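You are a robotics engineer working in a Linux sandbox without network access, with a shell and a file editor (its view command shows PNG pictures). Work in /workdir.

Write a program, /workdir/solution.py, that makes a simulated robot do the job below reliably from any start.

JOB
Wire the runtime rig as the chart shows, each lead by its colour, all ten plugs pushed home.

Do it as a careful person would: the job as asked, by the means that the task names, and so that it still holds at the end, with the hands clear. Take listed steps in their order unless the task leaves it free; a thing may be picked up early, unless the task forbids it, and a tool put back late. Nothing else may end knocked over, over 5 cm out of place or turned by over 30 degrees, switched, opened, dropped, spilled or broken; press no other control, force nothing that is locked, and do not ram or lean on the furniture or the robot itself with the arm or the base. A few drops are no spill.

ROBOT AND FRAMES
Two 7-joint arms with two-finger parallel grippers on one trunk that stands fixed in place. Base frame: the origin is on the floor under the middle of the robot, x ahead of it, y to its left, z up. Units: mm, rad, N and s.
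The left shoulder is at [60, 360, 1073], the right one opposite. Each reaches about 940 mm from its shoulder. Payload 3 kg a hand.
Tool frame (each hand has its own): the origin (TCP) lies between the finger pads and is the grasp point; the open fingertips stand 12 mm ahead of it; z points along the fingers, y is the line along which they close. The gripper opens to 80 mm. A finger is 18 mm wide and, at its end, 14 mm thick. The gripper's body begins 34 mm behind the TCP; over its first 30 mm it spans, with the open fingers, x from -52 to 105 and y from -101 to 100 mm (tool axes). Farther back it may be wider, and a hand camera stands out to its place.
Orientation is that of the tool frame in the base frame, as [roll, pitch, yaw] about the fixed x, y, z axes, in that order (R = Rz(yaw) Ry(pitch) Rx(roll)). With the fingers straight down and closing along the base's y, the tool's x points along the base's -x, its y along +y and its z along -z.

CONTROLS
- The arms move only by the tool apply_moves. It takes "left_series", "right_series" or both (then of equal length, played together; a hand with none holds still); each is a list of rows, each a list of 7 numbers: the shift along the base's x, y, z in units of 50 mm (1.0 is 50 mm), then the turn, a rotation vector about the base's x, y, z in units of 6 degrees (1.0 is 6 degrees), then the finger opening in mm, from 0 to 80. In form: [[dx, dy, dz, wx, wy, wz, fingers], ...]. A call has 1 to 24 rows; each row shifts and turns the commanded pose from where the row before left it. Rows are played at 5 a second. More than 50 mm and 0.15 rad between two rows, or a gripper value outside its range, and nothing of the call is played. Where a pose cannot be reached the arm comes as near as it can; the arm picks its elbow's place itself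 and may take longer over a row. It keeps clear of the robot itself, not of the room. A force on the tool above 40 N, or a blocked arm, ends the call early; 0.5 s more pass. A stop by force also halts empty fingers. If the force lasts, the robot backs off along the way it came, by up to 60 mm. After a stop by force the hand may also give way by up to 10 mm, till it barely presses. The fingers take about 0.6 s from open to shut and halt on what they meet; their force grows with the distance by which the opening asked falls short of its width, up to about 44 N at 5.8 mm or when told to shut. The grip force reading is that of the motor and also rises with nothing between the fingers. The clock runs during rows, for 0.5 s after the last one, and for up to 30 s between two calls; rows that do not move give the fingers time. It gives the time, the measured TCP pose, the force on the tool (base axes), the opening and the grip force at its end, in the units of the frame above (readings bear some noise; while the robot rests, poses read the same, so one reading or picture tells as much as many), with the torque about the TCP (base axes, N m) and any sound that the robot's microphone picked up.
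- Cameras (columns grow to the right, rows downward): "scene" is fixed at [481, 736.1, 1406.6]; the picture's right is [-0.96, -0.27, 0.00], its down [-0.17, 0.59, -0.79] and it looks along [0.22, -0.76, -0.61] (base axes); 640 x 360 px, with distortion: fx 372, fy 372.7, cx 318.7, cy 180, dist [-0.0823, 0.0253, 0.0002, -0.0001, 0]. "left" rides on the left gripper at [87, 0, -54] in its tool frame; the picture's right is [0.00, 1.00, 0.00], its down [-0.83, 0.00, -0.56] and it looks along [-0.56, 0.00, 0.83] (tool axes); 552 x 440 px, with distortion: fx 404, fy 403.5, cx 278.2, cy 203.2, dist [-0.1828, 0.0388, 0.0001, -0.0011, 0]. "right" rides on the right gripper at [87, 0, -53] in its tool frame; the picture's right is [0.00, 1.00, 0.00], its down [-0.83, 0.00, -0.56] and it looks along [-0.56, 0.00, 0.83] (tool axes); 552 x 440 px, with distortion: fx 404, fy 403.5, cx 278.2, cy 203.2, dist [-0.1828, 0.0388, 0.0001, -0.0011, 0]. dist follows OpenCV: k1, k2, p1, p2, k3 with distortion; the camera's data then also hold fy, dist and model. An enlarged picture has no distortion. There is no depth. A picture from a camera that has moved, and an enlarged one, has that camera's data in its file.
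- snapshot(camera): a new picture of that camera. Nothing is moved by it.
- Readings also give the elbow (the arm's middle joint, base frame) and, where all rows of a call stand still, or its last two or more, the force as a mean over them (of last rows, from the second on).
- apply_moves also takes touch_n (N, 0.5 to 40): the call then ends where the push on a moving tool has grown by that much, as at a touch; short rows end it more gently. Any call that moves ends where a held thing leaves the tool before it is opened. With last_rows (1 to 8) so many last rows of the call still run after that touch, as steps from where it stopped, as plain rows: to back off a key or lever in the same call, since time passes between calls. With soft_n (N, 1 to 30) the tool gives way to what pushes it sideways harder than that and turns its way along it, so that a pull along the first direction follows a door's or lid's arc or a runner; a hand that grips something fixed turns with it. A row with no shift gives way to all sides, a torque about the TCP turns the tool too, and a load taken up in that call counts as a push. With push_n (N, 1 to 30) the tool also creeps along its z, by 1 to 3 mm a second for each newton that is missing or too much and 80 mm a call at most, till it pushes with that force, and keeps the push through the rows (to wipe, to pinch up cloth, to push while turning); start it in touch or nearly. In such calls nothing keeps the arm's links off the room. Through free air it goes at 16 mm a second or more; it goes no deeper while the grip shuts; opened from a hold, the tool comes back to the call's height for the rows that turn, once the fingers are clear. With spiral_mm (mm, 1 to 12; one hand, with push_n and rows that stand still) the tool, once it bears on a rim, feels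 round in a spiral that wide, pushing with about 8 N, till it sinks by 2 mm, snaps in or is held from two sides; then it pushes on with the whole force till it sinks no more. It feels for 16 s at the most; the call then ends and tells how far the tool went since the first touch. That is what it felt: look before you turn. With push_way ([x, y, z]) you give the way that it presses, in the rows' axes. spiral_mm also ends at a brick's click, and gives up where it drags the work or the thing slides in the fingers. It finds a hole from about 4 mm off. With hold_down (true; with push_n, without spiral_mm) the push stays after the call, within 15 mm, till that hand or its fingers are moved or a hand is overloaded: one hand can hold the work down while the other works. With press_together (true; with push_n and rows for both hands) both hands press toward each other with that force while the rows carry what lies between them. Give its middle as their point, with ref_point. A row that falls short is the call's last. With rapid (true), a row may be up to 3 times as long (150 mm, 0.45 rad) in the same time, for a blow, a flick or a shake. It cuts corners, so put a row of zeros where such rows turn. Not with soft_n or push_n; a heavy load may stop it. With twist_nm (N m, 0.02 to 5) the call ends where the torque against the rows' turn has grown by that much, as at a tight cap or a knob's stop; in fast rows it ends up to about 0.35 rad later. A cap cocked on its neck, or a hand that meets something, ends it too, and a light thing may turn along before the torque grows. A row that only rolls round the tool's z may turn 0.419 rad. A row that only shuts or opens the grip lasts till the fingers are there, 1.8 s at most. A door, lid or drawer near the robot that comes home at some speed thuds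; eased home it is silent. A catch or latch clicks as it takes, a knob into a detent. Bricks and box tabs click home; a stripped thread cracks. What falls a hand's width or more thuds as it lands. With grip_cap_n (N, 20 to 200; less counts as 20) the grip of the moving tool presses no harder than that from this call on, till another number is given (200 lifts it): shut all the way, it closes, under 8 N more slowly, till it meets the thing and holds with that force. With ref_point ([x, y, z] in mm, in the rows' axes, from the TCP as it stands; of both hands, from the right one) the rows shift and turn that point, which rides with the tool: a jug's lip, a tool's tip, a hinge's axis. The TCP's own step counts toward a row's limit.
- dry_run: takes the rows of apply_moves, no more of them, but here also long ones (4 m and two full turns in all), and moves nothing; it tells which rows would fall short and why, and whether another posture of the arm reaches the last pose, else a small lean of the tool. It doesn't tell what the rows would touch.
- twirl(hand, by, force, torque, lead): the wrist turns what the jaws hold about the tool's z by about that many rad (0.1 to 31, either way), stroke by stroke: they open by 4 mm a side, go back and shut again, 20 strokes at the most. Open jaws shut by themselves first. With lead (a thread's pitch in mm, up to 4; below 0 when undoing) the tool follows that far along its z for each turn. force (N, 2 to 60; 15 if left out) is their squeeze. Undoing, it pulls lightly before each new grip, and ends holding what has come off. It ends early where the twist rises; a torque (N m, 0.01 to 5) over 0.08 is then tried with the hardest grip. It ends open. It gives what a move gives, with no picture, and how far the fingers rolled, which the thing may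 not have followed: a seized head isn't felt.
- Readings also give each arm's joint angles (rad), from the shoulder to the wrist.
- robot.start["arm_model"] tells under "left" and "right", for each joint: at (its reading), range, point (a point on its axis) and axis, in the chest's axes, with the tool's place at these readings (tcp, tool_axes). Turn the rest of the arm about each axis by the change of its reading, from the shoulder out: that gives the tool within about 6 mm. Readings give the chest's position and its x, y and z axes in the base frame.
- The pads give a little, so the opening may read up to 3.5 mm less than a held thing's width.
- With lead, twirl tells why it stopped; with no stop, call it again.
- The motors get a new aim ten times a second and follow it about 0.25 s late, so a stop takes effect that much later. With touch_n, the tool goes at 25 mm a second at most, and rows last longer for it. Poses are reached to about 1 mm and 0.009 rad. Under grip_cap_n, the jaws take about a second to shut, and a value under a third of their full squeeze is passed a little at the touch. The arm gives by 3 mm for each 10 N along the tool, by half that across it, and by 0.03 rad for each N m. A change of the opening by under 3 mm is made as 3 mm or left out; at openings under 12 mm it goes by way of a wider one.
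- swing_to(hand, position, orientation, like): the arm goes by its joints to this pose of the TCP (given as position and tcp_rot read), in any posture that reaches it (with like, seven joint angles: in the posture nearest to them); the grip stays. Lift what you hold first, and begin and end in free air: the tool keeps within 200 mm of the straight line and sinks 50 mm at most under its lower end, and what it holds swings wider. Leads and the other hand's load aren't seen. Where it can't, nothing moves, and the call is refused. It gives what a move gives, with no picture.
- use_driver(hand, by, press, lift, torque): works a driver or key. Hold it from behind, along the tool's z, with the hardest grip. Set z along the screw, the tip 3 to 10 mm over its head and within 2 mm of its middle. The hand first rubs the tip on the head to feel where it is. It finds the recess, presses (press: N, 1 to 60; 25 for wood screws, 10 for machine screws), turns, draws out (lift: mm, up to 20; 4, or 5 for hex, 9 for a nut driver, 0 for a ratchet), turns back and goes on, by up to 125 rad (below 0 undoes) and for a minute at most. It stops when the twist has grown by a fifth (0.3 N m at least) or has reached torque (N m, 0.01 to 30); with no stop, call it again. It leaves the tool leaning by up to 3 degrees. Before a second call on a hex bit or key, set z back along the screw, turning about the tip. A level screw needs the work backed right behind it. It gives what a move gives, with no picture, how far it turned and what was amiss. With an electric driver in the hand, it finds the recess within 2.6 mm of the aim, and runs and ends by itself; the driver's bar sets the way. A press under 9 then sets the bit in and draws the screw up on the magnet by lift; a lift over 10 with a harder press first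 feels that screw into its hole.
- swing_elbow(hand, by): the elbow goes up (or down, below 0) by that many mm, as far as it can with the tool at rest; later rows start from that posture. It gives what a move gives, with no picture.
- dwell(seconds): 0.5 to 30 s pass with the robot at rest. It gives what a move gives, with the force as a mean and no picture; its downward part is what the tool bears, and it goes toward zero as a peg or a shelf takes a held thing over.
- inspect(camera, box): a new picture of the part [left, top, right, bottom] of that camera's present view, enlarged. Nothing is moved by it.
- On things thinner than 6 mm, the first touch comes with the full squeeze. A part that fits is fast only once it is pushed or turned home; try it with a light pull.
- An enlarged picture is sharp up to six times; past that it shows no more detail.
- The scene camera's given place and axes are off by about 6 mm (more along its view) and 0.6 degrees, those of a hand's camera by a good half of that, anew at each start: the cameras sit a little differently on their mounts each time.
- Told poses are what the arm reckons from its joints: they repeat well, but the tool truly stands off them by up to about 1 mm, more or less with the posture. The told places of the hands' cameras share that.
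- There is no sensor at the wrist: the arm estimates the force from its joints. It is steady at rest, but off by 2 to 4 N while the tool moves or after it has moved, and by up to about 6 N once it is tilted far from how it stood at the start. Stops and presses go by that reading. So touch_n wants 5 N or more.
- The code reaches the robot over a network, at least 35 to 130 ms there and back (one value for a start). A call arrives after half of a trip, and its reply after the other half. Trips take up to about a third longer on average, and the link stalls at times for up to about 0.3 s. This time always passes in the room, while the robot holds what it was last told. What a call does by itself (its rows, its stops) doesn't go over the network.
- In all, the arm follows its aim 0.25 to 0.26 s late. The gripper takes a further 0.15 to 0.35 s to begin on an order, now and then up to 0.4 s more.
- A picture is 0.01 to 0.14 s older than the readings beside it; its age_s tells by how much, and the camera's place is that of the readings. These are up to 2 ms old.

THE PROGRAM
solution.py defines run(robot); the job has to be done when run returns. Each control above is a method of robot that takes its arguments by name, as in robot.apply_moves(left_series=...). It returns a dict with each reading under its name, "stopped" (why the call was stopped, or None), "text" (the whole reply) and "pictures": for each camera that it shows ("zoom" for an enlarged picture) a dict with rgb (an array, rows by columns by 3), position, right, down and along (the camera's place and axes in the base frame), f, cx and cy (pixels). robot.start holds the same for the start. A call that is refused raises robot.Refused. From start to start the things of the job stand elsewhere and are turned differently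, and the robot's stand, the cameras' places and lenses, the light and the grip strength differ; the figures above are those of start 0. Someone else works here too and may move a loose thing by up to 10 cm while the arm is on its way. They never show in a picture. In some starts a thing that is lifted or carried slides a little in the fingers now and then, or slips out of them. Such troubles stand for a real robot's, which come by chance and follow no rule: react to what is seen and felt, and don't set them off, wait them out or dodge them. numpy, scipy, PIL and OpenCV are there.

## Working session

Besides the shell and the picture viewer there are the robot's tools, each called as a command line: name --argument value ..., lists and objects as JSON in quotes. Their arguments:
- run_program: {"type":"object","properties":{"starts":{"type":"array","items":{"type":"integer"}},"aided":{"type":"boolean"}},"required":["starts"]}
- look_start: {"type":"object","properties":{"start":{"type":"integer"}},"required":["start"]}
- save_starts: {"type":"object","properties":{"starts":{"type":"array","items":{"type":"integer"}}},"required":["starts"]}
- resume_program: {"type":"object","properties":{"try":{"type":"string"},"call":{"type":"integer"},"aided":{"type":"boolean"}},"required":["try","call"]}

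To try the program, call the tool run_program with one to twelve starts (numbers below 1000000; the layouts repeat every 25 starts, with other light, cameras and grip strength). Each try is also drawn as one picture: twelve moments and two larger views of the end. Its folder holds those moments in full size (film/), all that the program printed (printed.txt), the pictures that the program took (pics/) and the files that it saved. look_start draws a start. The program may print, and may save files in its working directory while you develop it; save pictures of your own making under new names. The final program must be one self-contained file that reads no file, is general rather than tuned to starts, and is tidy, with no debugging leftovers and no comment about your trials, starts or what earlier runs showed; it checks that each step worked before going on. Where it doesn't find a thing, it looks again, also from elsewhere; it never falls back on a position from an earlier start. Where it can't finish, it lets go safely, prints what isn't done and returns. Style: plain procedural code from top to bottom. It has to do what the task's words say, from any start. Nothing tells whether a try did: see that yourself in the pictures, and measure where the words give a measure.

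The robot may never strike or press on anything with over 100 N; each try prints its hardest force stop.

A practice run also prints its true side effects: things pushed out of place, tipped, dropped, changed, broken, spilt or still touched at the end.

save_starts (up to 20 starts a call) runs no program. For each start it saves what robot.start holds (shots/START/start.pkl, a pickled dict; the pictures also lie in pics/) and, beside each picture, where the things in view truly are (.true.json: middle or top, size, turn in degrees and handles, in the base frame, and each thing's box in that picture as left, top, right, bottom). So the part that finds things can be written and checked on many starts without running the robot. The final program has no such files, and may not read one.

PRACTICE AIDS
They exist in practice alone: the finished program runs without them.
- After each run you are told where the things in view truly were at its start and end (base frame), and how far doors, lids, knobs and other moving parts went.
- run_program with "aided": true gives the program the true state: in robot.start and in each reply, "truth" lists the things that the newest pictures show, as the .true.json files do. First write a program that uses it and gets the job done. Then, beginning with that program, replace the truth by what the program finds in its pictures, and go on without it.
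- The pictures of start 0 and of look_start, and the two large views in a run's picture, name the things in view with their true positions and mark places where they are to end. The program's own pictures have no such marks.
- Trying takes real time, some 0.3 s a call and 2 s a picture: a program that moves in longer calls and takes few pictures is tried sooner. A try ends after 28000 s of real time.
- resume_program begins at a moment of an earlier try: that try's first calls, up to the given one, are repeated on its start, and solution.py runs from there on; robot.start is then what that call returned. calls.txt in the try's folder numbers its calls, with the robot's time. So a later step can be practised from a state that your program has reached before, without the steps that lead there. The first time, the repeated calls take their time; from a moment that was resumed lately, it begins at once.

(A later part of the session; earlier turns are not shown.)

```bash
cd /workdir && cat src/b_arm.py src/b_cam.py src/c_box.py
```

```text
# ---------------------------------------------------------------- moving and looking

def tool_pose(cell, hand):
    now = cell["now"]
    return np.array(now[hand + "_position"]), Rotation.from_euler("xyz", now[hand + "_tcp_rot"]).as_matrix()


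def arrived(cell, hand, pos, rot):
    at, axes = tool_pose(cell, hand)
    return np.linalg.norm(at - pos) < 4 and Rotation.from_matrix(rot @ axes.T).magnitude() < 0.04


def glide(cell, hand, pos, rot, opening, stride=25.0, rest=0, **options):
    """Move the tool along a straight line; tells whether it got there."""
    start, axes = cell["aim"][hand]
    shift, spin = pos - start, Rotation.from_matrix(rot @ axes.T).as_rotvec()
    count = int(np.clip(np.ceil(max(np.linalg.norm(shift) / stride, np.linalg.norm(spin) / 0.07)), 1, 24 - rest))
    rows = [[*(shift / count / 50), *(np.degrees(spin) / count / 6), opening]] * count
    rows += [[0] * 6 + [opening]] * rest
    cell["now"] = cell["robot"].apply_moves(**{hand + "_series": rows}, **options)
    cell["aim"][hand] = tool_pose(cell, hand) if cell["now"]["stopped"] else (pos, rot)
    return not cell["now"]["stopped"] and arrived(cell, hand, pos, rot)


def corners(origin, axes, xs, ys, zs):
    return origin + np.stack(np.meshgrid(xs, ys, zs), axis=-1).reshape(-1, 3) @ axes.T


def hand_points(opening):
    """Points that fill the fingers, the gripper's body and its camera, in the tool frame."""
    half = opening / 2
    parts = [((-20, 20), (-101, 101), (-60, -34)), ((-30, 30), (-101, 101), (-95, -62)),
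             ((-54, -30), (-18, 18), (-84, -47)), ((80, 104), (-14, 14), (-66, -54)), ((90, 113), (-14, 14), (-84, -68))]
    for side in (-1, 1):
        parts += [((-9, 9), (side * half, side * (half + 14)), (-6, 12)),
                  ((-10, 10), (side * (half + 8), side * (half + 27)), (-34, -20))]
    return np.vstack([corners(0, np.eye(3), *[np.linspace(a, b, int(abs(b - a) / 13) + 2) for a, b in part])
                      for part in parts])


def solids(cell):
    """The instruments and the plugs in their sockets, as (origin, axes, low corner, high corner)."""
    found = []
    for name, pose in cell["boxes"].items():
        width, depth, height = BOXES[name]["size"]
        found.append((face_frame(pose)[0], turn(UP, pose[2]), (0, -width / 2, 0), (depth, width / 2, height)))
    for name, label in cell["plugged"]:
        pose = cell["boxes"][name]
        found.append((socket_point(pose, name, label), turn(UP, pose[2]), (-BODY - BOOT, -6, -6), (0, 6, 6)))
    return found


def clearance(cell, points):
    """The least distance from these points to an instrument, a plug in its socket or the wall."""
    least = points[:, 1].min() - cell["wall"]
    for origin, axes, low, high in solids(cell):
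        local = (points - origin) @ axes
        least = min(least, np.linalg.norm(local - np.clip(local, low, high), axis=1).min())
    if "sphere" in cell["boxes"]:
        pose = cell["boxes"]["sphere"]
        dome = face_frame(pose)[0] + heading(pose[2]) * BOXES["sphere"]["size"][1] / 2 + UP * BOXES["sphere"]["size"][2]
        least = min(least, np.linalg.norm(points - dome, axis=1).min() - DOME_RADIUS)
    return least


def swing_is_clear(cell, hand, q_from, q_to, shape):
    """Whether the hand keeps off everything while the joints go from one posture to the other."""
    gaps = []
    for share in np.linspace(0, 1, 12):
        pos, rot = arm_chain(cell, hand, q_from + share * (q_to - q_from))[:2]
        points = pos + shape @ rot.T
        gaps.append(min(clearance(cell, points), points[:, 2].min() - TABLE_Z - 6))
    return min(gaps) >= min(12, gaps[0] - 1, gaps[-1] - 1)


def travel(cell, hand, pos, rot, load=np.zeros((0, 3))):
    """Swing the arm through free air to a pose, over the top where the straight way is not clear."""
    shape = np.vstack([hand_points(cell["now"][hand + "_gripper_width"]), load])
    here, axes = tool_pose(cell, hand)
    for height in (0, 830, 860, 900, 980):
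        route = [(np.r_[p[:2], height], r) for p, r in ((here, axes), (pos, rot)) if p[2] < height - 5] + [(pos, rot)]
        postures = [np.array(cell["now"][hand + "_joint angles"])] + [posture(cell, hand, *stop) for stop in route]
        if all(q is not None for q in postures) and all(
                swing_is_clear(cell, hand, a, b, shape) for a, b in zip(postures, postures[1:])):
            break
    else:
        log("travel: no route", hand, pos)  #D
        return False
    for (place, axes), q in zip(route, postures[1:]):
        try:
            cell["now"] = cell["robot"].swing_to(hand=hand, position=list(place), like=list(q),
                                                 orientation=list(Rotation.from_matrix(axes).as_euler("xyz")))
        except cell["robot"].Refused as refusal:
            log("travel refused", hand, place, refusal)  #D
            return False
        cell["aim"][hand] = tool_pose(cell, hand) if cell["now"]["stopped"] else (place, axes)
        if cell["now"]["stopped"] or not arrived(cell, hand, place, axes):
            log("travel failed", hand, place, tool_pose(cell, hand)[0], cell["now"]["stopped"])  #D
            return False
    return True


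def set_fingers(cell, hand, opening):
    glide(cell, hand, *cell["aim"][hand], opening, rest=2)
    return cell["now"][hand + "_gripper_width"]


def park(cell, hand):
    side = 1 if hand == "left" else -1
    place = np.array([520, max(400 * side, cell["wall"] + 200), 1010])
    return np.linalg.norm(tool_pose(cell, hand)[0] - place) < 30 or travel(cell, hand, place, grip_axes(0.3 * side, 0.5))


def make_room(cell, hand):
    """Park the other hand."""
    return park(cell, "right" if hand == "left" else "left")


def look(cell, hand, around=None):
    """A picture from a hand's camera; enlarged to the given points, if any."""
    if around is None:
        picture = cell["robot"].snapshot(camera=hand)["pictures"][hand]
    else:
        pixels = project(around[0], around[1])
        box = np.clip(np.r_[pixels.min(axis=0), pixels.max(axis=0)], 0, np.tile(around[0]["rgb"].shape[1::-1], 2))
        picture = cell["robot"].inspect(camera=hand, box=box.astype(int).tolist())["pictures"]["zoom"]
    return dict(corrected(picture, cell["fix"][hand]), tool=tool_pose(cell, hand),
                opening=cell["now"][hand + "_gripper_width"])


def new_cell(robot):
    """All that the program knows of the robot and the rig."""
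    arms = {hand: {key: np.array(value, float) for key, value in robot.start["arm_model"][hand].items()}
            for hand in HANDS}
    for model in arms.values():
        model["axis"] /= np.linalg.norm(model["axis"], axis=1)[:, None]
    cell = dict(robot=robot, now=robot.start, arms=arms, chest=np.array(robot.start["chest position"]),
                wall=-np.inf, boxes={}, plugged={}, last_seen={}, fix={hand: np.zeros(6) for hand in HANDS})
    cell["aim"] = {hand: tool_pose(cell, hand) for hand in HANDS}
    return cell


# ---------------------------------------------------------------- cameras

def corrected(picture, fix):
    """The picture's camera, shifted and turned on its mount by fix (six numbers, in its own axes)."""
    axes = np.stack([picture["right"], picture["down"], picture["along"]], axis=1)
    return dict(picture, origin=picture["position"] + axes @ fix[:3],
                axes=axes @ Rotation.from_rotvec(fix[3:]).as_matrix())


def project(view, points):
    """Pixels of points in the base frame."""
    local = (np.asarray(points, float) - view["origin"]) @ view["axes"]
    depth = np.maximum(local[..., 2], 1.0)
    x, y = local[..., 0] / depth, local[..., 1] / depth
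    if "dist" in view:
        k1, k2, p1, p2, k3 = view["dist"]
        r = np.minimum(x * x + y * y, 1.6)
        scale = 1 + r * (k1 + r * (k2 + r * k3))
        x, y = (x * scale + 2 * p1 * x * y + p2 * (r + 2 * x * x),
                y * scale + p1 * (r + 2 * y * y) + 2 * p2 * x * y)
    return np.stack([view["f"] * x + view["cx"], view.get("fy", view["f"]) * y + view["cy"]], axis=-1)


def sample(view, points):
    """The picture's colours at a grid of points, and which of them it shows."""
    pixels = project(view, points).astype(np.float32)
    rows, columns = view["rgb"].shape[:2]
    seen = (pixels > 0).all(-1) & (pixels[..., 0] < columns - 1) & (pixels[..., 1] < rows - 1)
    colours = cv2.remap(view["rgb"], pixels[..., 0], pixels[..., 1], cv2.INTER_LINEAR,
                        borderMode=cv2.BORDER_REPLICATE)
    return colours.astype(np.float32), seen


def plane_grid(origin, across, down, columns, rows):
    return origin + np.asarray(columns)[None, :, None] * across + np.asarray(rows)[:, None, None] * down


def likeness(image, template):
    """Correlation of a colour template with the image at every offset."""
    rows = image.shape[0]
    flat = cv2.matchTemplate(image.reshape(rows, -1), template.reshape(template.shape[0], -1),
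                             cv2.TM_CCOEFF_NORMED)
    return flat[:, ::3]


def peak(scores):
    """Row and column of the highest score, to a fraction of a cell, and that score."""
    i, j = np.unravel_index(np.argmax(scores), scores.shape)
    place = [float(i), float(j)]
    for axis, (line, k) in enumerate(((scores[:, j], i), (scores[i], j))):
        if 0 < k < len(line) - 1:
            place[axis] += 0.5 * (line[k + 1] - line[k - 1]) / max(2 * line[k] - line[k - 1] - line[k + 1], 1e-9)
    return place[0], place[1], float(scores[i, j])


# ---------------------------------------------------------------- instruments and sockets
# An instrument's pose is (x, y, yaw): the middle of its face and the way into it.

def face_frame(pose):
    """The foot of the face's middle and the direction to the right along the face."""
    return np.array([pose[0], pose[1], TABLE_Z]), heading(pose[2] - np.pi / 2)


def socket_point(pose, name, label):
    foot, right = face_frame(pose)
    return foot + right * BOXES[name]["sockets"][label][0] + UP * (SOCKET_Z - TABLE_Z)


def face_template(name, columns, heights):
    """How the face looks from straight ahead, with lettering as plain bars."""
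    box = BOXES[name]
    u, v = np.meshgrid(columns, heights)
    paint, ink = np.array(box["paint"], np.float32), np.array(box["ink"], np.float32)
    soft = abs(columns[1] - columns[0])
    image = np.tile(paint, u.shape + (1,))

    def draw(inside, colour):
        image[:] += np.clip(inside / soft + 0.5, 0, 1)[..., None] * (np.array(colour, np.float32) - image)

    def bar(middle, width, low, high, colour):
        draw(np.minimum(width / 2 - abs(u - middle), np.minimum(v - low, high - v)), colour)

    lettering = 0.55 * paint + 0.45 * ink
    bar(0, box["title"], box["size"][2] - 17, box["size"][2] - 6, lettering)
    if box["display"]:
        bar(0, 87, 71.5, 88, (18, 30, 20))
    for place, kind, label_width in box["sockets"].values():
        bar(place, label_width, 55.5, 65.5, lettering)
        for radius, colour in SOCKET_RINGS[kind]:
            draw(radius - np.hypot(u - place, v - (SOCKET_Z - TABLE_Z)), colour)
    return image


def find_faces(view, names):
    """Search a picture for the instruments' faces; gives {name: (likeness, pose)}."""
    heights = np.arange(106, 20, -2.0)
    columns = np.arange(-340, 340, 2.0)
    spans = {n: np.arange(-BOXES[n]["size"][0] / 2 + 3, BOXES[n]["size"][0] / 2 - 2, 2.0) for n in names}
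    rows = {n: heights < BOXES[n]["size"][2] - 3 for n in names}
    templates = {n: cv2.GaussianBlur(face_template(n, spans[n], heights[rows[n]]), (0, 0), 1.0) for n in names}
    best = {n: (0.0, None) for n in names}
    for yaw in np.radians(np.arange(-24, 25, 8)):
        for x in np.arange(560, 920, 3.0):
            foot, right = face_frame((x, view["origin"][1], yaw))
            strip, seen = sample(view, plane_grid(foot, right, UP, columns, heights))
            strip = cv2.GaussianBlur(strip, (0, 0), 1.0)
            for n in names:
                width = len(spans[n])
                scores = likeness(strip[rows[n]], templates[n])[0]
                scores *= seen[-1, :1 - width] & seen[-1, width - 1:]
                k = int(np.argmax(scores))
                if scores[k] > best[n][0]:
                    middle = foot + right * (columns[k] - spans[n][0])
                    best[n] = (float(scores[k]), np.array([middle[0], middle[1], yaw]))

    def unlikeness(trial, n):
        foot, right = face_frame(trial * [1, 1, 0.02])
        patch = cv2.GaussianBlur(sample(view, plane_grid(foot, right, UP, spans[n], heights[rows[n]]))[0], (0, 0), 1.0)
        return -likeness(patch, templates[n])[0, 0]

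    for n, (score, pose) in best.items():
        if score > 0:
            first = pose / [1, 1, 0.02]
            fit = minimize(unlikeness, first, args=(n,), method="Nelder-Mead",
                           options=dict(initial_simplex=first + 2 * np.eye(4, 3), xatol=0.1, fatol=1e-3))
            best[n] = (-fit.fun, fit.x * [1, 1, 0.02])
    return best


def find_socket(view, pose, name, label, reach=9.0):
    """The pixel of a socket's middle, sought near where the pose puts it, or None."""
    step, half = 0.25, 12.0
    span = np.arange(-half, half + step / 2, step)
    search = np.arange(-half - reach, half + reach + step / 2, step)
    place, height = BOXES[name]["sockets"][label][0], SOCKET_Z - TABLE_Z
    middle, right = socket_point(pose, name, label), face_frame(pose)[1]
    patch, seen = sample(view, plane_grid(middle, right, -UP, search, search))
    template = cv2.GaussianBlur(face_template(name, place + span, height - span), (0, 0), 1.5)
    row, column, score = peak(likeness(patch, template))
    i, j = int(row), int(column)
    if score < 0.6 or max(abs(row * step - reach), abs(column * step - reach)) > reach - step \
            or not seen[i:i + len(span), j:j + len(span)].all():
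        return None
    return project(view, middle + right * (column * step - reach) - UP * (row * step - reach))


def sight_sockets(cell, hand, view, names, reach):
    """All the open sockets of these instruments that a picture shows."""
    sightings = []
    for name in names:
        for label in BOXES[name]["sockets"]:
            if (name, label) not in cell["plugged"]:
                pixel = find_socket(view, cell["boxes"][name], name, label, reach)
                if pixel is not None:
                    sightings.append(dict(hand=hand, view=view, name=name, label=label, pixel=pixel))
    return sightings


def adjust(cell, sightings, hands=()):
    """Fit the instruments' poses, and these hands' camera mounts, to sightings of sockets."""
    names = sorted({s["name"] for s in sightings})
    first = np.concatenate([cell["boxes"][n] for n in names] + [np.zeros(6) for _ in hands])
    spread = np.array([15, 15, 0.03] * len(names) + [4, 4, 7, 0.008, 0.008, 0.008] * len(hands))

    def unpack(values):
        poses = dict(zip(names, values[:3 * len(names)].reshape(-1, 3)))
        return poses, dict(cell["fix"], **dict(zip(hands, values[3 * len(names):].reshape(-1, 6))))

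    def misfit(steps):
        poses, fixes = unpack(first + steps * spread)
        return np.concatenate([project(corrected(s["view"], fixes[s["hand"]]),
                                       socket_point(poses[s["name"]], s["name"], s["label"])) - s["pixel"]
                               for s in sightings] + [0.7 * steps])

    fit = least_squares(misfit, np.zeros(len(first)), loss="soft_l1", f_scale=1.5)
    poses, cell["fix"] = unpack(first + fit.x * spread)
    cell["boxes"].update(poses)
    return np.abs(fit.fun[:2 * len(sightings)]).reshape(-1, 2).max(axis=1)
```

```bash
cd /workdir && cat src/d_plug.py src/e_survey.py src/f_grip.py
```

```text
# ---------------------------------------------------------------- loose plugs
# A plug's pose is (x, y, yaw): the middle of its body and the way its pin points.

def hidden_pixels(cell, view):
    """Where the fingers, the instruments and the plugs in them cover the bench in a hand's picture."""
    hulls = [corners(origin, axes, *zip(np.array(low) - 1.5, np.array(high) + 1.5))
             for origin, axes, low, high in solids(cell)]
    half = view["opening"] / 2
    for side in (-1, 1):
        hulls.append(np.vstack([corners(*view["tool"], (-10, 10), side * (half + np.array([-1, 16])), (13, -7)),
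                                corners(*view["tool"], (-11, 11), side * (half + np.array([8, 34])), (-28,))]))
    hidden = np.zeros(view["rgb"].shape[:2], np.uint8)
    for hull in hulls:
        mixed = (hull[:, None, None] + np.linspace(0, 1, 5)[:, None] * (hull[None, :, None] - hull[:, None, None]))
        pixels = np.clip(project(view, mixed.reshape(-1, 3)), -4000, 4000).astype(np.int32)
        cv2.fillConvexPoly(hidden, cv2.convexHull(pixels), 255)
    return hidden


def bench_map(cell, view):
    """The bench from above, a cell a millimetre: how much each cell looks like each tint."""
    height = view["origin"][2] - TABLE_Z
    steps = np.arange(-int(0.85 * height), int(0.85 * height) + 1)
    corner = np.r_[view["origin"][:2].round() + steps[0], TABLE_Z + 6]
    grid = plane_grid(corner, heading(0), heading(np.pi / 2), steps - steps[0], steps - steps[0])
    colours, seen = sample(view, grid)
    seen &= sample(dict(view, rgb=hidden_pixels(cell, view)), grid)[0] == 0
    usual = np.median(colours[seen], axis=0) if seen.any() else np.full(3, 128.0)
    colours[~seen] = usual
    bench = cv2.medianBlur(colours.astype(np.uint8), 45)
    tint = np.log((colours + 2) / (bench + 2.0))
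    unusual = np.log((bench + 2.0) / (usual + 2))
    beyond = cv2.dilate(((np.ptp(unusual, axis=-1) > 0.25) | (unusual.mean(-1) < -0.6)).astype(np.uint8), np.ones((9, 9)))
    weights = {}
    for name, typical in TINTS.items():
        off = tint - np.array(typical, np.float32)
        brighter = off.mean(-1)
        colourful = np.ptp(typical) > 0.5
        distance = ((off - brighter[..., None]) ** 2).sum(-1) + (0.3 if colourful else 1.5) * brighter ** 2
        weights[name] = np.exp(-np.minimum(distance / 0.04, 60))
    total = sum(weights.values())
    layers = {name: (weight / total * seen).astype(np.float32) for name, weight in weights.items()}
    layers["black"] *= np.clip(tint.mean(-1) / TINTS["black"][0], 0, 1)
    return dict(layers, corner=corner[:2], unknown=(~seen | (beyond > 0)).astype(np.float32))


def map_values(bench, layer, points):
    cells = (points[..., :2] - bench["corner"]).astype(np.float32)
    return cv2.remap(layer, cells[..., 0], cells[..., 1], cv2.INTER_LINEAR)


def plug_outline(colour, along, across):
    """How far inside a plug's outline these places lie, reckoned from the middle of its body."""
    behind = -BODY / 2 - along
    body = np.minimum(BODY / 2 - abs(along), PLUGS[colour][0] - abs(across))
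    tail = np.minimum(np.interp(behind, (0, BOOT), (3.7, 2.2)) - abs(across), BODY / 2 - along)
    return np.maximum(body, tail)


def plug_weights(colour, along, across):
    """Weights that sum a tint's layer to 1 over a plug, and to less over anything longer or thinner."""
    depth = plug_outline(colour, along, across)
    weights = np.clip(2 * depth, -1, 1) * (depth > -4) * (along > -BODY / 2 - BOOT - 8)
    weights *= np.where((abs(along) > BODY / 2) & (depth < 0) & (abs(across) > 2), 2.5, 1.0)
    weights *= np.where((abs(across) < 2) & (depth > 0), 0.5, 1.0)
    return (weights / weights[weights > 0].sum()).astype(np.float32)


def plug_grid(pose, along, across):
    return plane_grid(np.r_[pose[:2], 0], heading(pose[2]), heading(pose[2] + np.pi / 2), along, across)


def find_plugs(bench, colour):
    """Poses of the loose plugs of a colour, the clearest first."""
    layers = bench[colour], np.maximum(bench[colour], 0.7 * bench["unknown"])
    coarse = [cv2.blur(layer, (3, 3))[::2, ::2] for layer in layers]
    x, y = np.meshgrid(np.arange(-38.0, 39), np.arange(-38.0, 39))
    yaws, scores = np.radians(np.arange(0, 360, 12)), []
    for yaw in yaws:
        weights = plug_weights(colour, x * np.cos(yaw) + y * np.sin(yaw), y * np.cos(yaw) - x * np.sin(yaw))
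        weights = 4 * cv2.blur(weights, (2, 2))[::2, ::2]
        scores.append(cv2.filter2D(coarse[0], -1, weights.clip(0)) + cv2.filter2D(coarse[1], -1, weights.clip(None, 0)))
    best, best_yaw = np.max(scores, axis=0), yaws[np.argmax(scores, axis=0)]
    along, across = np.arange(-36, 20, 0.5), np.arange(-10, 10.1, 0.5)
    weights = plug_weights(colour, *np.meshgrid(along, across))

    def unlikeness(trial):
        points = plug_grid(trial * [1, 1, 0.05], along, across)
        return -(weights * np.where(weights > 0, *[map_values(bench, layer, points) for layer in layers])).sum()

    plugs = []
    for _ in range(5):
        row, column = np.unravel_index(np.argmax(best), best.shape)
        if best[row, column] < 0.65 * PLUG_LIKENESS:
            break
        cv2.circle(best, (int(column), int(row)), 6, 0, -1)
        starts = [np.r_[bench["corner"] + (2 * column, 2 * row), (best_yaw[row, column] + flip) / 0.05]
                  for flip in (0, np.pi)]
        fits = [minimize(unlikeness, first, method="Nelder-Mead",
                         options=dict(initial_simplex=first + np.eye(4, 3), xatol=0.1, fatol=1e-3)) for first in starts]
        fit, reverse = sorted(fits, key=lambda found: found.fun)
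        if -fit.fun > PLUG_LIKENESS and reverse.fun - fit.fun > 0.08 \
                and all(np.linalg.norm(fit.x[:2] - plug["pose"][:2]) > 9 for plug in plugs):
            plugs.append(dict(colour=colour, pose=np.r_[fit.x[:2], wrap(fit.x[2] * 0.05)], likeness=-fit.fun))
    return sorted(plugs, key=lambda plug: -plug["likeness"])


# ---------------------------------------------------------------- survey

def overview(cell, hand, y, nearer=0.0):
    """Bring a hand high over the bench at y and take a picture."""
    face = min(cell["boxes"].values(), key=lambda pose: abs(pose[1] - y))
    place = np.array([face[0] - 210 + nearer, max(y, cell["wall"] + 230), 950])
    if make_room(cell, hand) and travel(cell, hand, place, grip_axes(0.1 if hand == "left" else -0.1)):
        return look(cell, hand)
    return None


def survey(cell):
    """Find the four instruments, and from their sockets how the hands' cameras really sit."""
    views = []
    for hand, names in HANDS.items():
        side = 1 if hand == "left" else -1
        axes = turn([0, 1, 0], -0.25) @ np.diag([-1.0, 1.0, -1.0])
        for x, y in ((500, 190), (560, 270), (560, 130), (460, 300), (620, 200)):
            missing = [name for name in names if name not in cell["boxes"]]
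            if missing and glide(cell, hand, np.array([x, side * y - 25.0, 1030]), axes, 80, stride=40):
                views.append((hand, look(cell, hand)))
                faces = find_faces(views[-1][1], missing)
                log("faces", faces)  #D
                cell["boxes"].update({name: pose for name, (score, pose) in faces.items() if score > FACE_LIKENESS})
    if len(cell["boxes"]) < len(BOXES):
        return False
    cell["wall"] = cell["boxes"]["logger"][1] - WALL_BEYOND_LOGGER
    for hand in ("right", "left"):
        for name in HANDS[hand]:
            views.append((hand, overview(cell, hand, cell["boxes"][name][1], nearer=25)))
    for reach in (18, 5):
        sightings = [s for hand, view in views if view is not None
                     for s in sight_sockets(cell, hand, corrected(view, cell["fix"][hand]), BOXES, reach)]
        if len(sightings) < 12:
            return False
        misfit = adjust(cell, sightings, list(HANDS))
    log("calibrated", len(sightings), misfit.max(), cell["fix"], cell["boxes"])  #D
    for hand, view in views[-4:]:
        if view is not None:
            bench = bench_map(cell, corrected(view, cell["fix"][hand]))
            for colour in WIRING:
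                if colour not in cell["last_seen"] and bench[colour].sum() > 1500:
                    plugs = find_plugs(bench, colour)
                    if len(plugs) == 2:
                        cell["last_seen"][colour] = np.mean([plug["pose"][1] for plug in plugs])
    return np.median(misfit) < 1.5


def open_sockets(cell, colour):
    return [socket for socket in WIRING[colour] if socket not in cell["plugged"]]


def socket_place(cell, socket):
    return socket_point(cell["boxes"][socket[0]], *socket)


def nearer_hand(y):
    return "left" if y > 0 else "right"


def seek(cell, colour):
    """Look for a lead's loose plugs: where they were seen last, then along the whole bench."""
    middle = np.mean([socket_place(cell, socket)[1] for socket in WIRING[colour]])
    first = cell["last_seen"].get(colour, middle)
    right_end, left_end = cell["boxes"]["logger"][1] - 60, cell["boxes"]["supply"][1] + 90
    plugs = []
    for shift, nearer in ((0, 0), (110, 40), (-110, 40), (0, -70), (250, 0), (-250, 0), (420, 0), (-420, 0)):
        y = float(np.clip(first + shift, right_end, left_end))
        view = overview(cell, nearer_hand(y), y, nearer)
        if view is None:
            continue
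        bench = bench_map(cell, view)
        for plug in find_plugs(bench, colour):
            if all(np.linalg.norm(plug["pose"][:2] - other["pose"][:2]) > 9 for other in plugs):
                plugs.append(dict(plug, bench=bench))
        log("seek", colour, round(y), [(p["pose"] * [1, 1, 57.3], round(p["likeness"], 2)) for p in plugs], true_plugs(colour))  #D
        if len(plugs) >= len(open_sockets(cell, colour)) or (plugs and shift < 0):
            break
    return sorted(plugs, key=lambda plug: -plug["likeness"])[:len(open_sockets(cell, colour))]


# ---------------------------------------------------------------- taking a plug
# A grip has a hand, the fingers' tilt, how far behind the plug's shoulder the TCP lies (back),
# the hand's turn against the plug (skew) and the opening on the way down.

def grip_height(tilt):
    """The TCP's height at which the fingertips just clear the bench."""
    return TABLE_Z + 1.2 + 12 * np.cos(tilt) + 9 * np.sin(tilt)


def grasp_pose(pose, grip):
    place = np.r_[pose[:2], grip_height(grip["tilt"])] + heading(pose[2]) * (BODY / 2 - grip["back"])
    return place, grip_axes(pose[2] + grip["skew"], grip["tilt"])


def expected_shoulder(colour, grip):
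    """Where the held plug's shoulder should lie from the TCP: ahead, to the left, up."""
    return np.array([grip["back"], 0, TABLE_Z + PLUGS[colour][0] - grip_height(grip["tilt"])])


def home_pose(point, yaw, grip, shoulder):
    """The tool's pose that puts the held plug's shoulder on a socket."""
    frame = turn(UP, yaw) @ turn([1, 0, 0], grip["roll"])
    return point - frame @ shoulder, grip_axes(yaw, grip["tilt"], grip["roll"])


def hand_gap(cell, pos, rot, opening):
    return clearance(cell, pos + hand_points(opening) @ rot.T)


def clutter(plug, pose, grip):
    """The area of other things, in square millimetres, where the fingertips come down and close."""
    bench, colour = plug["bench"], plug["colour"]
    place, _ = grasp_pose(pose, grip)
    reach = 5 if grip["tilt"] > 0.3 else 10
    half = grip["opening"] / 2 + 15
    along, across = np.arange(-reach, reach + 1.0), np.arange(-half, half + 0.5)
    points = plug_grid(np.r_[place[:2], pose[2] + grip["skew"]], along + 2 * (grip["tilt"] > 0.3), across)
    local = (points - np.r_[plug["pose"][:2], 0]) @ turn(UP, plug["pose"][2])
    other = plug_outline(colour, local[..., 0], local[..., 1]) < -1.5
    things = sum(map_values(bench, bench[name], points) * (0.6 if name == "black" else 1) for name in WIRING)
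    return float((things * other).sum())


def reachable(cell, hand, poses):
    return all(posture(cell, hand, pos, rot) is not None for pos, rot in poses)


def plan_grip(cell, plug, socket, hands=HANDS):
    """The best grip that both takes the plug from the bench and fits at the socket, or None."""
    point, yaw = socket_place(cell, socket), cell["boxes"][socket[0]][2]
    options = []
    for tilt, back in [(t, b) for t in np.radians((44, 38, 32)) for b in (23, 26, 20)]:
        fits = []
        for roll in np.radians((0, 7, -7, 14, -14)):
            grip = dict(tilt=tilt, back=back, roll=roll)
            gap = hand_gap(cell, *home_pose(point, yaw, grip, expected_shoulder(plug["colour"], grip)), OPENING)
            fits.append((6 * abs(roll) + max(0, 5 - gap) + 99 * (gap < 1.5), roll))
        cost, roll = min(fits)
        cost += 8 * (TILT - tilt) + 0.15 * abs(back - 23)
        for skew, opening in [(s, o) for s in np.radians((0, 10, -10, 20, -20)) for o in (OPENING, 20, 34)]:
            if opening < 19 + 20 * abs(skew):
                continue
            grip = dict(tilt=tilt, back=back, roll=roll, skew=skew, opening=opening)
            gap = hand_gap(cell, *grasp_pose(plug["pose"], grip), opening)
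            extra = 8 * abs(skew) + 0.05 * abs(opening - OPENING) + 0.3 * max(0, 10 - gap) + 99 * (gap < 4)
            extra += 0.08 * clutter(plug, plug["pose"], grip)
            for hand in hands:
                far = max(0, -(1 if hand == "left" else -1) * (point[1] + plug["pose"][1]) / 2) / 40
                options.append(dict(grip, hand=hand, cost=cost + extra + far))
    tested = {}
    for grip in sorted(options, key=lambda option: option["cost"]):
        key = (grip["hand"], grip["tilt"], grip["skew"])
        if grip["cost"] < 50 and key not in tested:
            pos, rot = grasp_pose(plug["pose"], grip)
            home, axes = home_pose(point, yaw, grip, expected_shoulder(plug["colour"], grip))
            tested[key] = reachable(cell, grip["hand"], [(pos, rot), (pos + UP * 60, rot), (home, axes),
                                                         (home - heading(yaw) * 55 + UP * 25, axes)])
            if tested[key]:
                return grip
    return None


def holds_plug(cell, hand, colour):
    return -3.0 < cell["now"][hand + "_gripper_width"] - 2 * PLUGS[colour][0] < 0.5


def let_go(cell, hand):
    """Open the fingers and draw them back and up."""
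    set_fingers(cell, hand, 20)
    pos, rot = cell["aim"][hand]
    glide(cell, hand, pos + UP * 30 - rot[:, 2] * 25, rot, OPENING)


def pick(cell, plug, grip):
    """Take a plug from the bench after a last close look; tells whether it is held."""
    hand, colour = grip["hand"], plug["colour"]
    pos, rot = grasp_pose(plug["pose"], grip)
    if not make_room(cell, hand):
        return False
    set_fingers(cell, hand, 40)
    if not travel(cell, hand, pos + UP * HOVER, rot):
        return False
    close = find_plugs(bench_map(cell, look(cell, hand)), colour)
    log("close", [(p["pose"] * [1, 1, 57.3], round(p["likeness"], 2)) for p in close], true_plugs(colour))  #D
    close = [p for p in close if np.linalg.norm(p["pose"][:2] - plug["pose"][:2]) < 8
             and abs(wrap(p["pose"][2] - plug["pose"][2])) < 0.2]
    if not close:
        return False
    pos, rot = grasp_pose(close[0]["pose"], grip)
    glide(cell, hand, pos + UP * 18, rot, grip["opening"], rest=1)
    glide(cell, hand, pos, rot, grip["opening"], stride=6, touch_n=8)
    log("down", tool_pose(cell, hand)[0] - pos, cell["now"][hand + "_force"], cell["now"]["stopped"])  #D
    if tool_pose(cell, hand)[0][2] < pos[2] + 2.5:
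        set_fingers(cell, hand, 0)
        log("shut", cell["now"][hand + "_gripper_width"], cell["now"][hand + "_force"])  #D
        if holds_plug(cell, hand, colour):
            glide(cell, hand, np.r_[pos[:2], CARRY_Z], rot, 0, stride=15)
            if holds_plug(cell, hand, colour):
                return True
    let_go(cell, hand)
    return False
```

```bash
cd /workdir && cat src/g_insert.py src/h_main.py foot/dev.py dev.py
```

```text
# ---------------------------------------------------------------- plugging in

def edge(profile, places, low, high):
    """Where between low and high a line of colours changes most, and how much."""
    smooth = cv2.GaussianBlur(profile[None], (0, 0), 1.5)[0]
    change = np.linalg.norm(np.gradient(smooth, axis=0), axis=1) * ((places > low) & (places < high))
    _, index, strength = peak(change[None])
    return np.interp(index, np.arange(len(places)), places), strength


def measure_shoulder(cell, view, colour, grip):
    """Where the held plug's shoulder lies from the TCP; its height follows from its apparent width."""
    radius, pin_radius, _ = PLUGS[colour]
    expected = expected_shoulder(colour, grip)
    pos, rot = view["tool"]
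    frame = rot @ grip_axes(0, grip["tilt"]).T
    base = pos + frame[:, 2] * expected[2]
    zoom = look(cell, grip["hand"], (view, corners(base, frame, (8, 42), (-16, 16), (0,))))
    along, across = np.arange(10, 38, 0.05), np.arange(-10, 10, 0.05)
    patch = sample(zoom, plane_grid(base, frame[:, 1], frame[:, 0], across, along))[0]
    strips = (abs(across) > pin_radius + 0.9) & (abs(across) < radius - 0.9)
    ahead, _ = edge(patch[:, strips].mean(axis=1), along, 12, 36)
    profile = patch[(along > max(ahead - 8, 16.5)) & (along < max(ahead - 0.8, 17))].mean(axis=0)
    right, _ = edge(profile, across, -radius - 2, -radius + 1.5)
    left, _ = edge(profile, across, radius - 1.5, radius + 2)
    apparent = base + frame[:, 0] * ahead + frame[:, 1] * (left + right) / 2
    shoulder = zoom["origin"] + (apparent - zoom["origin"]) * 2.003 * radius / (left - right)
    log("shoulder", (shoulder - pos) @ frame, "expected", expected, "true", [(np.r_[p[:3]] + heading(np.radians(p[3])) * (21 - PLUGS[colour][2] / 2) - pos) @ frame for p in true_plugs(colour, True) if p[2] > 760])  #D
    keep("hand", colour=colour, zoom=zoom, grip=grip)  #D
    return (shoulder - pos) @ frame


def locate_socket(cell, hand, view, socket):
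    """Refit an instrument's pose to a close picture; gives the socket's place in it, or None."""
    name, label = socket
    sightings = sight_sockets(cell, hand, view, [name], 12)
    if not any(s["label"] == label for s in sightings):
        return None
    adjust(cell, sightings)
    target = next(s for s in sightings if s["label"] == label)
    fit = least_squares(lambda xy: project(view, np.r_[xy, SOCKET_Z]) - target["pixel"], socket_place(cell, socket)[:2])
    return np.r_[fit.x, SOCKET_Z]


def push_home(cell, hand, home, rot, way, pin):
    """Push in short steps until the plug snaps in; tells whether it did."""
    idle = np.array(cell["now"][hand + "_force"])
    searched = False
    for _ in range(30):
        glide(cell, hand, cell["aim"][hand][0] + way * 2.0, cell["aim"][hand][1], 0)
        depth = (tool_pose(cell, hand)[0] - home) @ way + pin
        force = (idle - cell["now"][hand + "_force"]) @ way
        log(f"   push {depth:.1f} F {force:.1f}", np.array(cell["now"][hand + "_force"]) - idle, tool_pose(cell, hand)[0] - home, "snap" in cell["now"]["text"], cell["now"]["stopped"])  #D
        if "snap" in cell["now"]["text"]:
            return True
        if cell["now"]["stopped"] or force > 34 or depth > pin + 14:
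            return False
        if force > 12 and depth < 2.5 and not searched:
            searched = True
            cell["now"] = cell["robot"].apply_moves(**{hand + "_series": [[0] * 7] * 2}, push_n=12, spiral_mm=5,
                                                    push_way=list(way))
            cell["aim"][hand] = tool_pose(cell, hand)
            log("   spiral", tool_pose(cell, hand)[0] - home, cell["now"]["text"].split("\n")[-3:])  #D
            if "snap" in cell["now"]["text"]:
                return True
    return False


def held_points(grip):
    """Points along a held plug, in the tool frame."""
    return np.array([(ahead, 0, -14) for ahead in range(0, 45, 8)]) @ grip_axes(0, grip["tilt"])


def insert(cell, colour, socket, grip):
    """Carry the held plug to its socket and push it home; tells whether it snapped in."""
    hand, pin = grip["hand"], PLUGS[colour][2]
    shoulder = expected_shoulder(colour, grip)
    for attempt in range(3):
        yaw = cell["boxes"][socket[0]][2]
        home, rot = home_pose(socket_place(cell, socket), yaw, grip, shoulder)
        before = home - heading(yaw) * (pin + STAND_OFF)
        if attempt == 0 and not travel(cell, hand, np.r_[before[:2], CARRY_Z], rot, held_points(grip)):
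            return False
        if not glide(cell, hand, before, rot, 0, stride=15) or not holds_plug(cell, hand, colour):
            return False
        view = look(cell, hand)
        keep("socket", view=view, socket=socket, pose=cell["boxes"][socket[0]])  #D
        shoulder = measure_shoulder(cell, view, colour, grip)
        point = locate_socket(cell, hand, view, socket)
        log("socket", socket, point, cell["boxes"][socket[0]] * [1, 1, 57.3], true_box(socket[0]), cell["now"][hand + "_joint angles"])  #D
        if point is None:
            return False
        yaw = cell["boxes"][socket[0]][2]
        home, rot = home_pose(point, yaw, grip, shoulder)
        mouth = home - heading(yaw) * (pin + 3)
        glide(cell, hand, mouth, rot, 0, stride=12)
        glide(cell, hand, 2 * mouth - tool_pose(cell, hand)[0], rot, 0)
        if push_home(cell, hand, home, rot, heading(yaw), pin):
            return True
        glide(cell, hand, cell["aim"][hand][0] - heading(yaw) * (pin + 8), cell["aim"][hand][1], 0, stride=8)
    return False


# ---------------------------------------------------------------- the job

def choose(cell, colour, plugs):
    """Pairs of plug and socket, the one that disturbs the lead's other end least first."""
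    sockets = open_sockets(cell, colour)
    if len(plugs) == 1:
        return [(plugs[0], min(sockets, key=lambda socket: abs(socket_place(cell, socket)[1] - plugs[0]["pose"][1])))]
    left, right = sorted(plugs, key=lambda plug: -plug["pose"][1])
    spreads = (socket_place(cell, sockets[0])[1] - right["pose"][1], left["pose"][1] - socket_place(cell, sockets[1])[1])
    costs = [max(spread - 80, 3 * (80 - spread)) for spread in spreads]
    pairs = [(left, sockets[0]), (right, sockets[1])]
    return pairs if costs[0] < costs[1] else pairs[::-1]


def put_down(cell, grip):
    pos, rot = tool_pose(cell, grip["hand"])
    glide(cell, grip["hand"], np.r_[pos[:2], grip_height(grip["tilt"]) + 2], rot, 0, stride=10, touch_n=8)
    let_go(cell, grip["hand"])


def wire_one(cell, colour):
    plugs = seek(cell, colour)
    if not plugs:
        return False
    for plug, socket in choose(cell, colour, plugs):
        grip = plan_grip(cell, plug, socket)
        log("plan", colour, socket, plug["pose"] * [1, 1, 57.3], grip and {k: v if isinstance(v, str) else round(float(v), 2) for k, v in grip.items()})  #D
        if grip is not None:
            break
    else:
        return False
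    if not pick(cell, plug, grip):
        return False
    cell["last_seen"][colour] = np.mean([other["pose"][1] for other in plugs if other is not plug] or [plug["pose"][1]])
    if insert(cell, colour, socket, grip):
        let_go(cell, grip["hand"])
        cell["plugged"][socket] = colour
        log("PLUGGED", colour, socket, cell["now"]["time"])  #D
        return True
    put_down(cell, grip)
    return False


def run(robot):
    cell = new_cell(robot)
    if not survey(cell):
        print("Nothing is wired: the instruments were not found.")
        return
    for colour in ("red", "black", "yellow", "white", "green"):
        for _ in range(4):
            if open_sockets(cell, colour):
                wire_one(cell, colour)
    for hand in HANDS:
        park(cell, hand)
    for colour in WIRING:
        for name, label in open_sockets(cell, colour):
            print(f"Not done: the {colour} lead is not plugged into {label} on the {name}.")


# ---- development aids
import pickle as _pk
np.set_printoptions(precision=1, suppress=True, linewidth=250)
_D = dict(truth=[], kept=[], log=open("log.txt", "w"), calls=0)
def log(*a):
    print(f"[{_D['calls']}]", *[str(x).replace("array","").replace("np.float64","") for x in a], file=_D["log"], flush=True)
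def keep(tag, **k):
    _D["kept"].append(dict(k, tag=tag, truth=_D["truth"], call=_D["calls"]))
def true_plugs(colour, raw=False):
    T = [t for t in _D["truth"] if t["name"] == colour + " plug"]
    if raw:
        return [np.r_[t["centre"], (t["yaw"] + 270) % 360 - 180, t["tilt"]] for t in T]
    return [np.r_[np.array(t["centre"]) + heading(np.radians(t["yaw"] + 90)) * (6 - PLUGS[colour][2] / 2), (t["yaw"] + 270) % 360 - 180, t["tilt"]] for t in T]
def true_box(name):
    return [np.r_[(np.array(t["centre"]) - heading(np.radians(t["yaw"] + 90)) * t["size"][1] / 2)[:2], t["yaw"] + 90] for t in _D["truth"]
            if t["name"] == dict(supply="bench supply", driver="driver box", sphere="light sphere", logger="runtime logger")[name]]
class _Spy:
    def __init__(s, r): s._r = r; s.start = r.start; s.Refused = r.Refused
    def __getattr__(s, n):
        def f(**k):
            _D["calls"] += 1
            r = getattr(s._r, n)(**k)
            if r.get("pictures"): _D["truth"] = r.get("truth") or []
            if r.get("stopped") and "touch_n" not in k: log("!! STOP", n, r["stopped"])
            for l in r["text"].split("\n"):
                if l.startswith("heard") and "snap" not in l: log("!!", l)
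            return r
        return f
_run = run
def run(robot):
    try:
        _run(_Spy(robot))
    finally:
        def slim(o):
            if isinstance(o, dict): return {k: slim(v) for k, v in o.items() if k != "robot"}
            return o
        _pk.dump([slim(k) for k in _D["kept"]], open("kept.pkl", "wb"))
import glob,json,pickle,time,os
for _f in sorted(glob.glob('/workdir/src/*.py')): exec(compile(open(_f).read(),_f,'exec'))
def load(s): return pickle.load(open(f'/workdir/shots/{s}/start.pkl','rb'))
def save(n,im): cv2.imwrite(n,np.ascontiguousarray(np.clip(im,0,255).astype(np.uint8)[:,:,::-1]))
def truth_start(s):
    T={}
    for c in ['scene','left','right']:
        for t in json.load(open(f'/workdir/shots/{s}/pics/000_{c}.true.json'))['things']: T[(t['name'],tuple(t['centre']))]=t
    return list(T.values())
BN={'bench supply':'supply','driver box':'driver','light sphere':'sphere','runtime logger':'logger'}
def true_face(t):
    y=np.radians(t['yaw']+90); return np.r_[(np.array(t['centre'])-heading(y)*t['size'][1]/2)[:2],y]
np.set_printoptions(precision=2,suppress=True,linewidth=200)
def surveys():
    for f in sorted(glob.glob('/workdir/runs/*/survey.pkl'),key=lambda f:(f.split('/')[-2][:3],int(f.split('start')[1].split('/')[0]))):
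        yield f.split('/')[-2],pickle.load(open(f,'rb'))
```

```bash
cd /workdir && grep -v "push " runs/011_start5/log.txt | cut -c1-330 | tail -60; ls runs/011_start5/pics | wc -l; ls runs/011_start5
```

```text
[131] shut 10.8 [0.6, 1.4, 0.3]
[136] shoulder [22.7 -1.1 -8.5] expected [ 23.    0.  -10.1] true [([23.6, -0.1, -9.1])]
[136] socket ('driver', 'IN -') None [728.  113.2   0.3] [([734. , 115.1,  -2. ])] [-0.267, 0.808, 0.686, 1.998, -2.194, 0.648, -1.019]
[141] seek yellow 24 [(([607.8,  56.9,  14.7]), (0.89)), (([624.7,  -6.6,  14.6]), (0.89))] [([607.9,  56.5, 746. ,  15. ,  90. ]), ([623.9,  -7.5, 746. ,  15. ,  90. ])]
[141] plan yellow ('sphere', 'LED') [624.7  -6.6  14.6] {'tilt': 0.77, 'back': 23.0, 'roll': 0.0, 'skew': 0.0, 'opening': 20.0, 'hand': 'right', 'cost': 1.24}
[145] close [(([623.5,  -7.7,  15.1]), (0.81))] [([607.9,  56.5, 746. ,  15. ,  90. ]), ([623.9,  -7.5, 746. ,  15. ,  90. ])]
[147] down [ 0.5 -0.3  0.2] [-1.8, -3.5, 4.0] None
[148] shut 10.6 [-2.0, -3.6, 4.0]
[153] shoulder [22.6 -0.4 -9.3] expected [ 23.    0.  -10.1] true [([24.3,  0.1, -9.9])]
[153] socket ('sphere', 'LED') [740.2 -13.5 780.5] [740.4 -67.4   0.2] [([740., -67.,   0.])] [-0.065, 0.929, 0.675, 1.784, -2.039, 0.709, -1.129]
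[164] PLUGGED yellow ('sphere', 'LED') 272.3
[167] seek yellow 57 [(([620.9,  79.9,  50.8]), (0.9))] [([620.3,  80.6, 746. ,  51. ,  90. ]), ([727., -13., 781.,   0.,  92.])]
[167] plan yellow ('driver', 'LED OUT') [620.9  79.9  50.8] {'tilt': 0.77, 'back': 23.0, 'roll': 0.0, 'skew': 0.0, 'opening': 20.0, 'hand': 'left', 'cost': 2.8}
[170] close [(([621.1,  79.8,  51.4]), (0.83))] [([620.3,  80.6, 746. ,  51. ,  90. ]), ([727., -13., 781.,   0.,  92.])]
[172] down [-0.1 -0.3  0.3] [1.0, 1.1, 1.8] None
[173] shut 11.2 [0.5, 1.8, 1.4]
[178] shoulder [23.4 -1.1 -8.8] expected [ 23.    0.  -10.1] true [([23.7,  0.2, -9.7]), ([ 84.5, -72. ,  -9.7])]
[178] socket ('driver', 'LED OUT') [732.9  60.6 780.5] [732.5 114.6   0.4] [([734. , 115.1,  -2. ])] [-0.143, 0.855, 0.665, 1.899, -2.1, 0.67, -1.063]
[198] !! STOP apply_moves stopped in row 1 (left hand): the force on the tool passed its limit at 40 N (the readings are from after the stop); the commanded pose is now the measured one
[200] PLUGGED yellow ('driver', 'LED OUT') 313.6
[203] seek white -108 [(([ 649.3, -139.9,   13.6]), (0.73)), (([633.4, -75.8,  13.9]), (0.71))] [([632., -76., 746.,  14.,  90.]), ([ 648., -140.,  746.,   14.,   90.])]
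[203] plan white ('logger', 'CH 2') [ 649.3 -139.9   13.6] {'tilt': 0.77, 'back': 23.0, 'roll': 0.0, 'skew': 0.0, 'opening': 20.0, 'hand': 'right', 'cost': 1.33}
[206] close [(([ 646.9, -140.6,   14.1]), (0.7))] [([632., -76., 746.,  14.,  90.]), ([ 648., -140.,  746.,   14.,   90.])]
[208] down [ 0.1 -0.  -0.6] [-2.1, -1.3, 2.9] None
[209] shut 9.7 [-2.0, -1.4, 2.8]
[214] shoulder [22.3  0.1 -9.3] expected [ 23.    0.  -10.6] true [([ 24.3,   0.5, -10.6])]
[214] socket ('logger', 'CH 2') [ 740.3 -260.2  780.5] [ 740.3 -232.2    0.2] [([ 740., -232.,    0.])] [-0.194, 0.658, 0.312, 1.988, -2.555, 0.311, -0.66]
[220] !! STOP apply_moves stopped in row 2 (right hand): it sank and bears again, or is held from two sides; the commanded pose is now the measured one
[220]    spiral [-3.2 -0.7  1.5] ['chest axes: [[1.0, 0.0, 0.0], [0.0, 1.0, 0.0], [0.0, 0.0, 1.0]]', 'stops so far: 1, the hardest at 40 N', 'stopped in row 2 (right hand): it sank and bears again, or is held from two sides; the commanded pose is now the measured one']
[225] PLUGGED white ('logger', 'CH 2') 347.1
[227] seek white -76 [(([636.5, -82.6,  58.5]), (0.7))] [([635., -81., 746.,  59.,  90.]), ([ 726., -260.,  782.,    1.,   91.])]
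[227] plan white ('sphere', 'TEMP') [636.5 -82.6  58.5] {'tilt': 0.77, 'back': 23.0, 'roll': 0.0, 'skew': 0.0, 'opening': 26.0, 'hand': 'right', 'cost': 1.36}
[230] close [(([635.4, -83.4,  58.8]), (0.81))] [([635., -81., 746.,  59.,  90.]), ([ 726., -260.,  782.,    1.,   91.])]
[232] down [0.2 0.5 0. ] [-0.9, -2.2, 0.8] None
[233] shut 10.1 [-0.6, -2.3, 1.0]
[238] shoulder [ 21.8   0.6 -15.5] expected [ 23.    0.  -10.6] true [([ 23.6,   1. , -10.9]), ([  74.7, -138.9,   -8.8])]
[238] socket ('sphere', 'TEMP') [ 740.  -121.3  780.5] [739.8 -67.4   0.2] [([740., -67.,   0.])] [-0.08, 0.742, 0.454, 1.936, -2.189, 0.489, -0.925]
[244] !! STOP apply_moves stopped in row 2 (right hand): it sank and bears again, or is held from two sides; the commanded pose is now the measured one
[244]    spiral [-4.  -0.  -2.9] ['chest axes: [[1.0, 0.0, 0.0], [0.0, 1.0, 0.0], [0.0, 0.0, 1.0]]', 'stops so far: 1, the hardest at 40 N', 'stopped in row 2 (right hand): it sank and bears again, or is held from two sides; the commanded pose is now the measured one']
[251] PLUGGED white ('sphere', 'TEMP') 383.5
[253] seek green -267 [(([ 646. , -297.3,  -28.8]), (0.87)), (([ 678. , -239.9,  -28.8]), (0.86))] [([ 678., -240.,  746.,  -29.,   90.]), ([ 645., -298.,  746.,  -29.,   90.])]
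[253] plan green ('sphere', 'LUX') [ 678.  -239.9  -28.8] {'tilt': 0.77, 'back': 23.0, 'roll': 0.0, 'skew': 0.0, 'opening': 26.0, 'hand': 'right', 'cost': 5.53}
[256] close [(([ 676.7, -239.5,  -29.3]), (0.92))] [([ 678., -240.,  746.,  -29.,   90.]), ([ 645., -298.,  746.,  -29.,   90.])]
[258] down [ 1.3 -0.1  4.3] [0.5, -1.2, 6.2] stopped in row 3 (right hand): the force on the tool changed by as much as was asked; the commanded pose now lies on the row's line, as far along as the tool got
[262] seek green -267 [(([ 646.2, -297.3,  -28.9]), (0.86)), (([ 678.3, -239.9,  -28.6]), (0.85))] [([ 678., -240.,  746.,  -29.,   90.]), ([ 645., -298.,  746.,  -29.,   90.])]
[262] plan green ('sphere', 'LUX') [ 678.3 -239.9  -28.6] {'tilt': 0.77, 'back': 23.0, 'roll': 0.0, 'skew': 0.0, 'opening': 26.0, 'hand': 'right', 'cost': 4.94}
[265] close [(([ 676.7, -239.6,  -29.3]), (0.92))] [([ 678., -240.,  746.,  -29.,   90.]), ([ 645., -298.,  746.,  -29.,   90.])]
[267] down [ 1.2 -0.3  3.9] [-0.3, -2.4, 7.0] stopped in row 3 (right hand): the force on the tool changed by as much as was asked; the commanded pose now lies on the row's line, as far along as the tool got
[271] seek green -267 [(([ 645.8, -297.1,  -28.9]), (0.87)), (([ 677.9, -239.7,  -28.5]), (0.85))] [([ 678., -240.,  746.,  -29.,   90.]), ([ 645., -298.,  746.,  -29.,   90.])]
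[271] plan green ('sphere', 'LUX') [ 677.9 -239.7  -28.5] {'tilt': 0.77, 'back': 23.0, 'roll': 0.0, 'skew': 0.0, 'opening': 26.0, 'hand': 'right', 'cost': 4.86}
[274] close [(([ 676.5, -239.7,  -29.5]), (0.93))] [([ 678., -240.,  746.,  -29.,   90.]), ([ 645., -298.,  746.,  -29.,   90.])]
[276] down [ 1.2 -0.2  2.8] [2.5, -0.8, 10.4] None
[280] seek green -267 [(([ 646. , -297.2,  -28.8]), (0.86)), (([ 678. , -239.7,  -28.4]), (0.84))] [([ 678., -240.,  746.,  -29.,   90.]), ([ 645., -298.,  746.,  -29.,   90.])]
[280] plan green ('sphere', 'LUX') [ 678.  -239.7  -28.4] {'tilt': 0.77, 'back': 23.0, 'roll': 0.0, 'skew': 0.0, 'opening': 26.0, 'hand': 'right', 'cost': 4.72}
[283] close [(([ 676.6, -239.9,  -29.4]), (0.92))] [([ 678., -240.,  746.,  -29.,   90.]), ([ 645., -298.,  746.,  -29.,   90.])]
[285] down [0.8 0.1 2.3] [1.0, -1.2, 11.0] None
[286] shut 9.5 [-0.1, -2.1, 10.2]
[293] shoulder [ 22.    0.3 -13.5] expected [ 23.    0.  -10.6] true [([ 23.7,   1. , -12.8])]
[293] socket ('sphere', 'LUX') [740.  -67.3 780.5] [740.  -67.3   0.2] [([740., -67.,   0.])] [-0.054, 0.808, 0.539, 1.878, -2.084, 0.578, -1.021]
[306] PLUGGED green ('sphere', 'LUX') 460.7
134
calls.txt
film
film.png
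kept.pkl
log.txt
pics
printed.txt
solution.py
```

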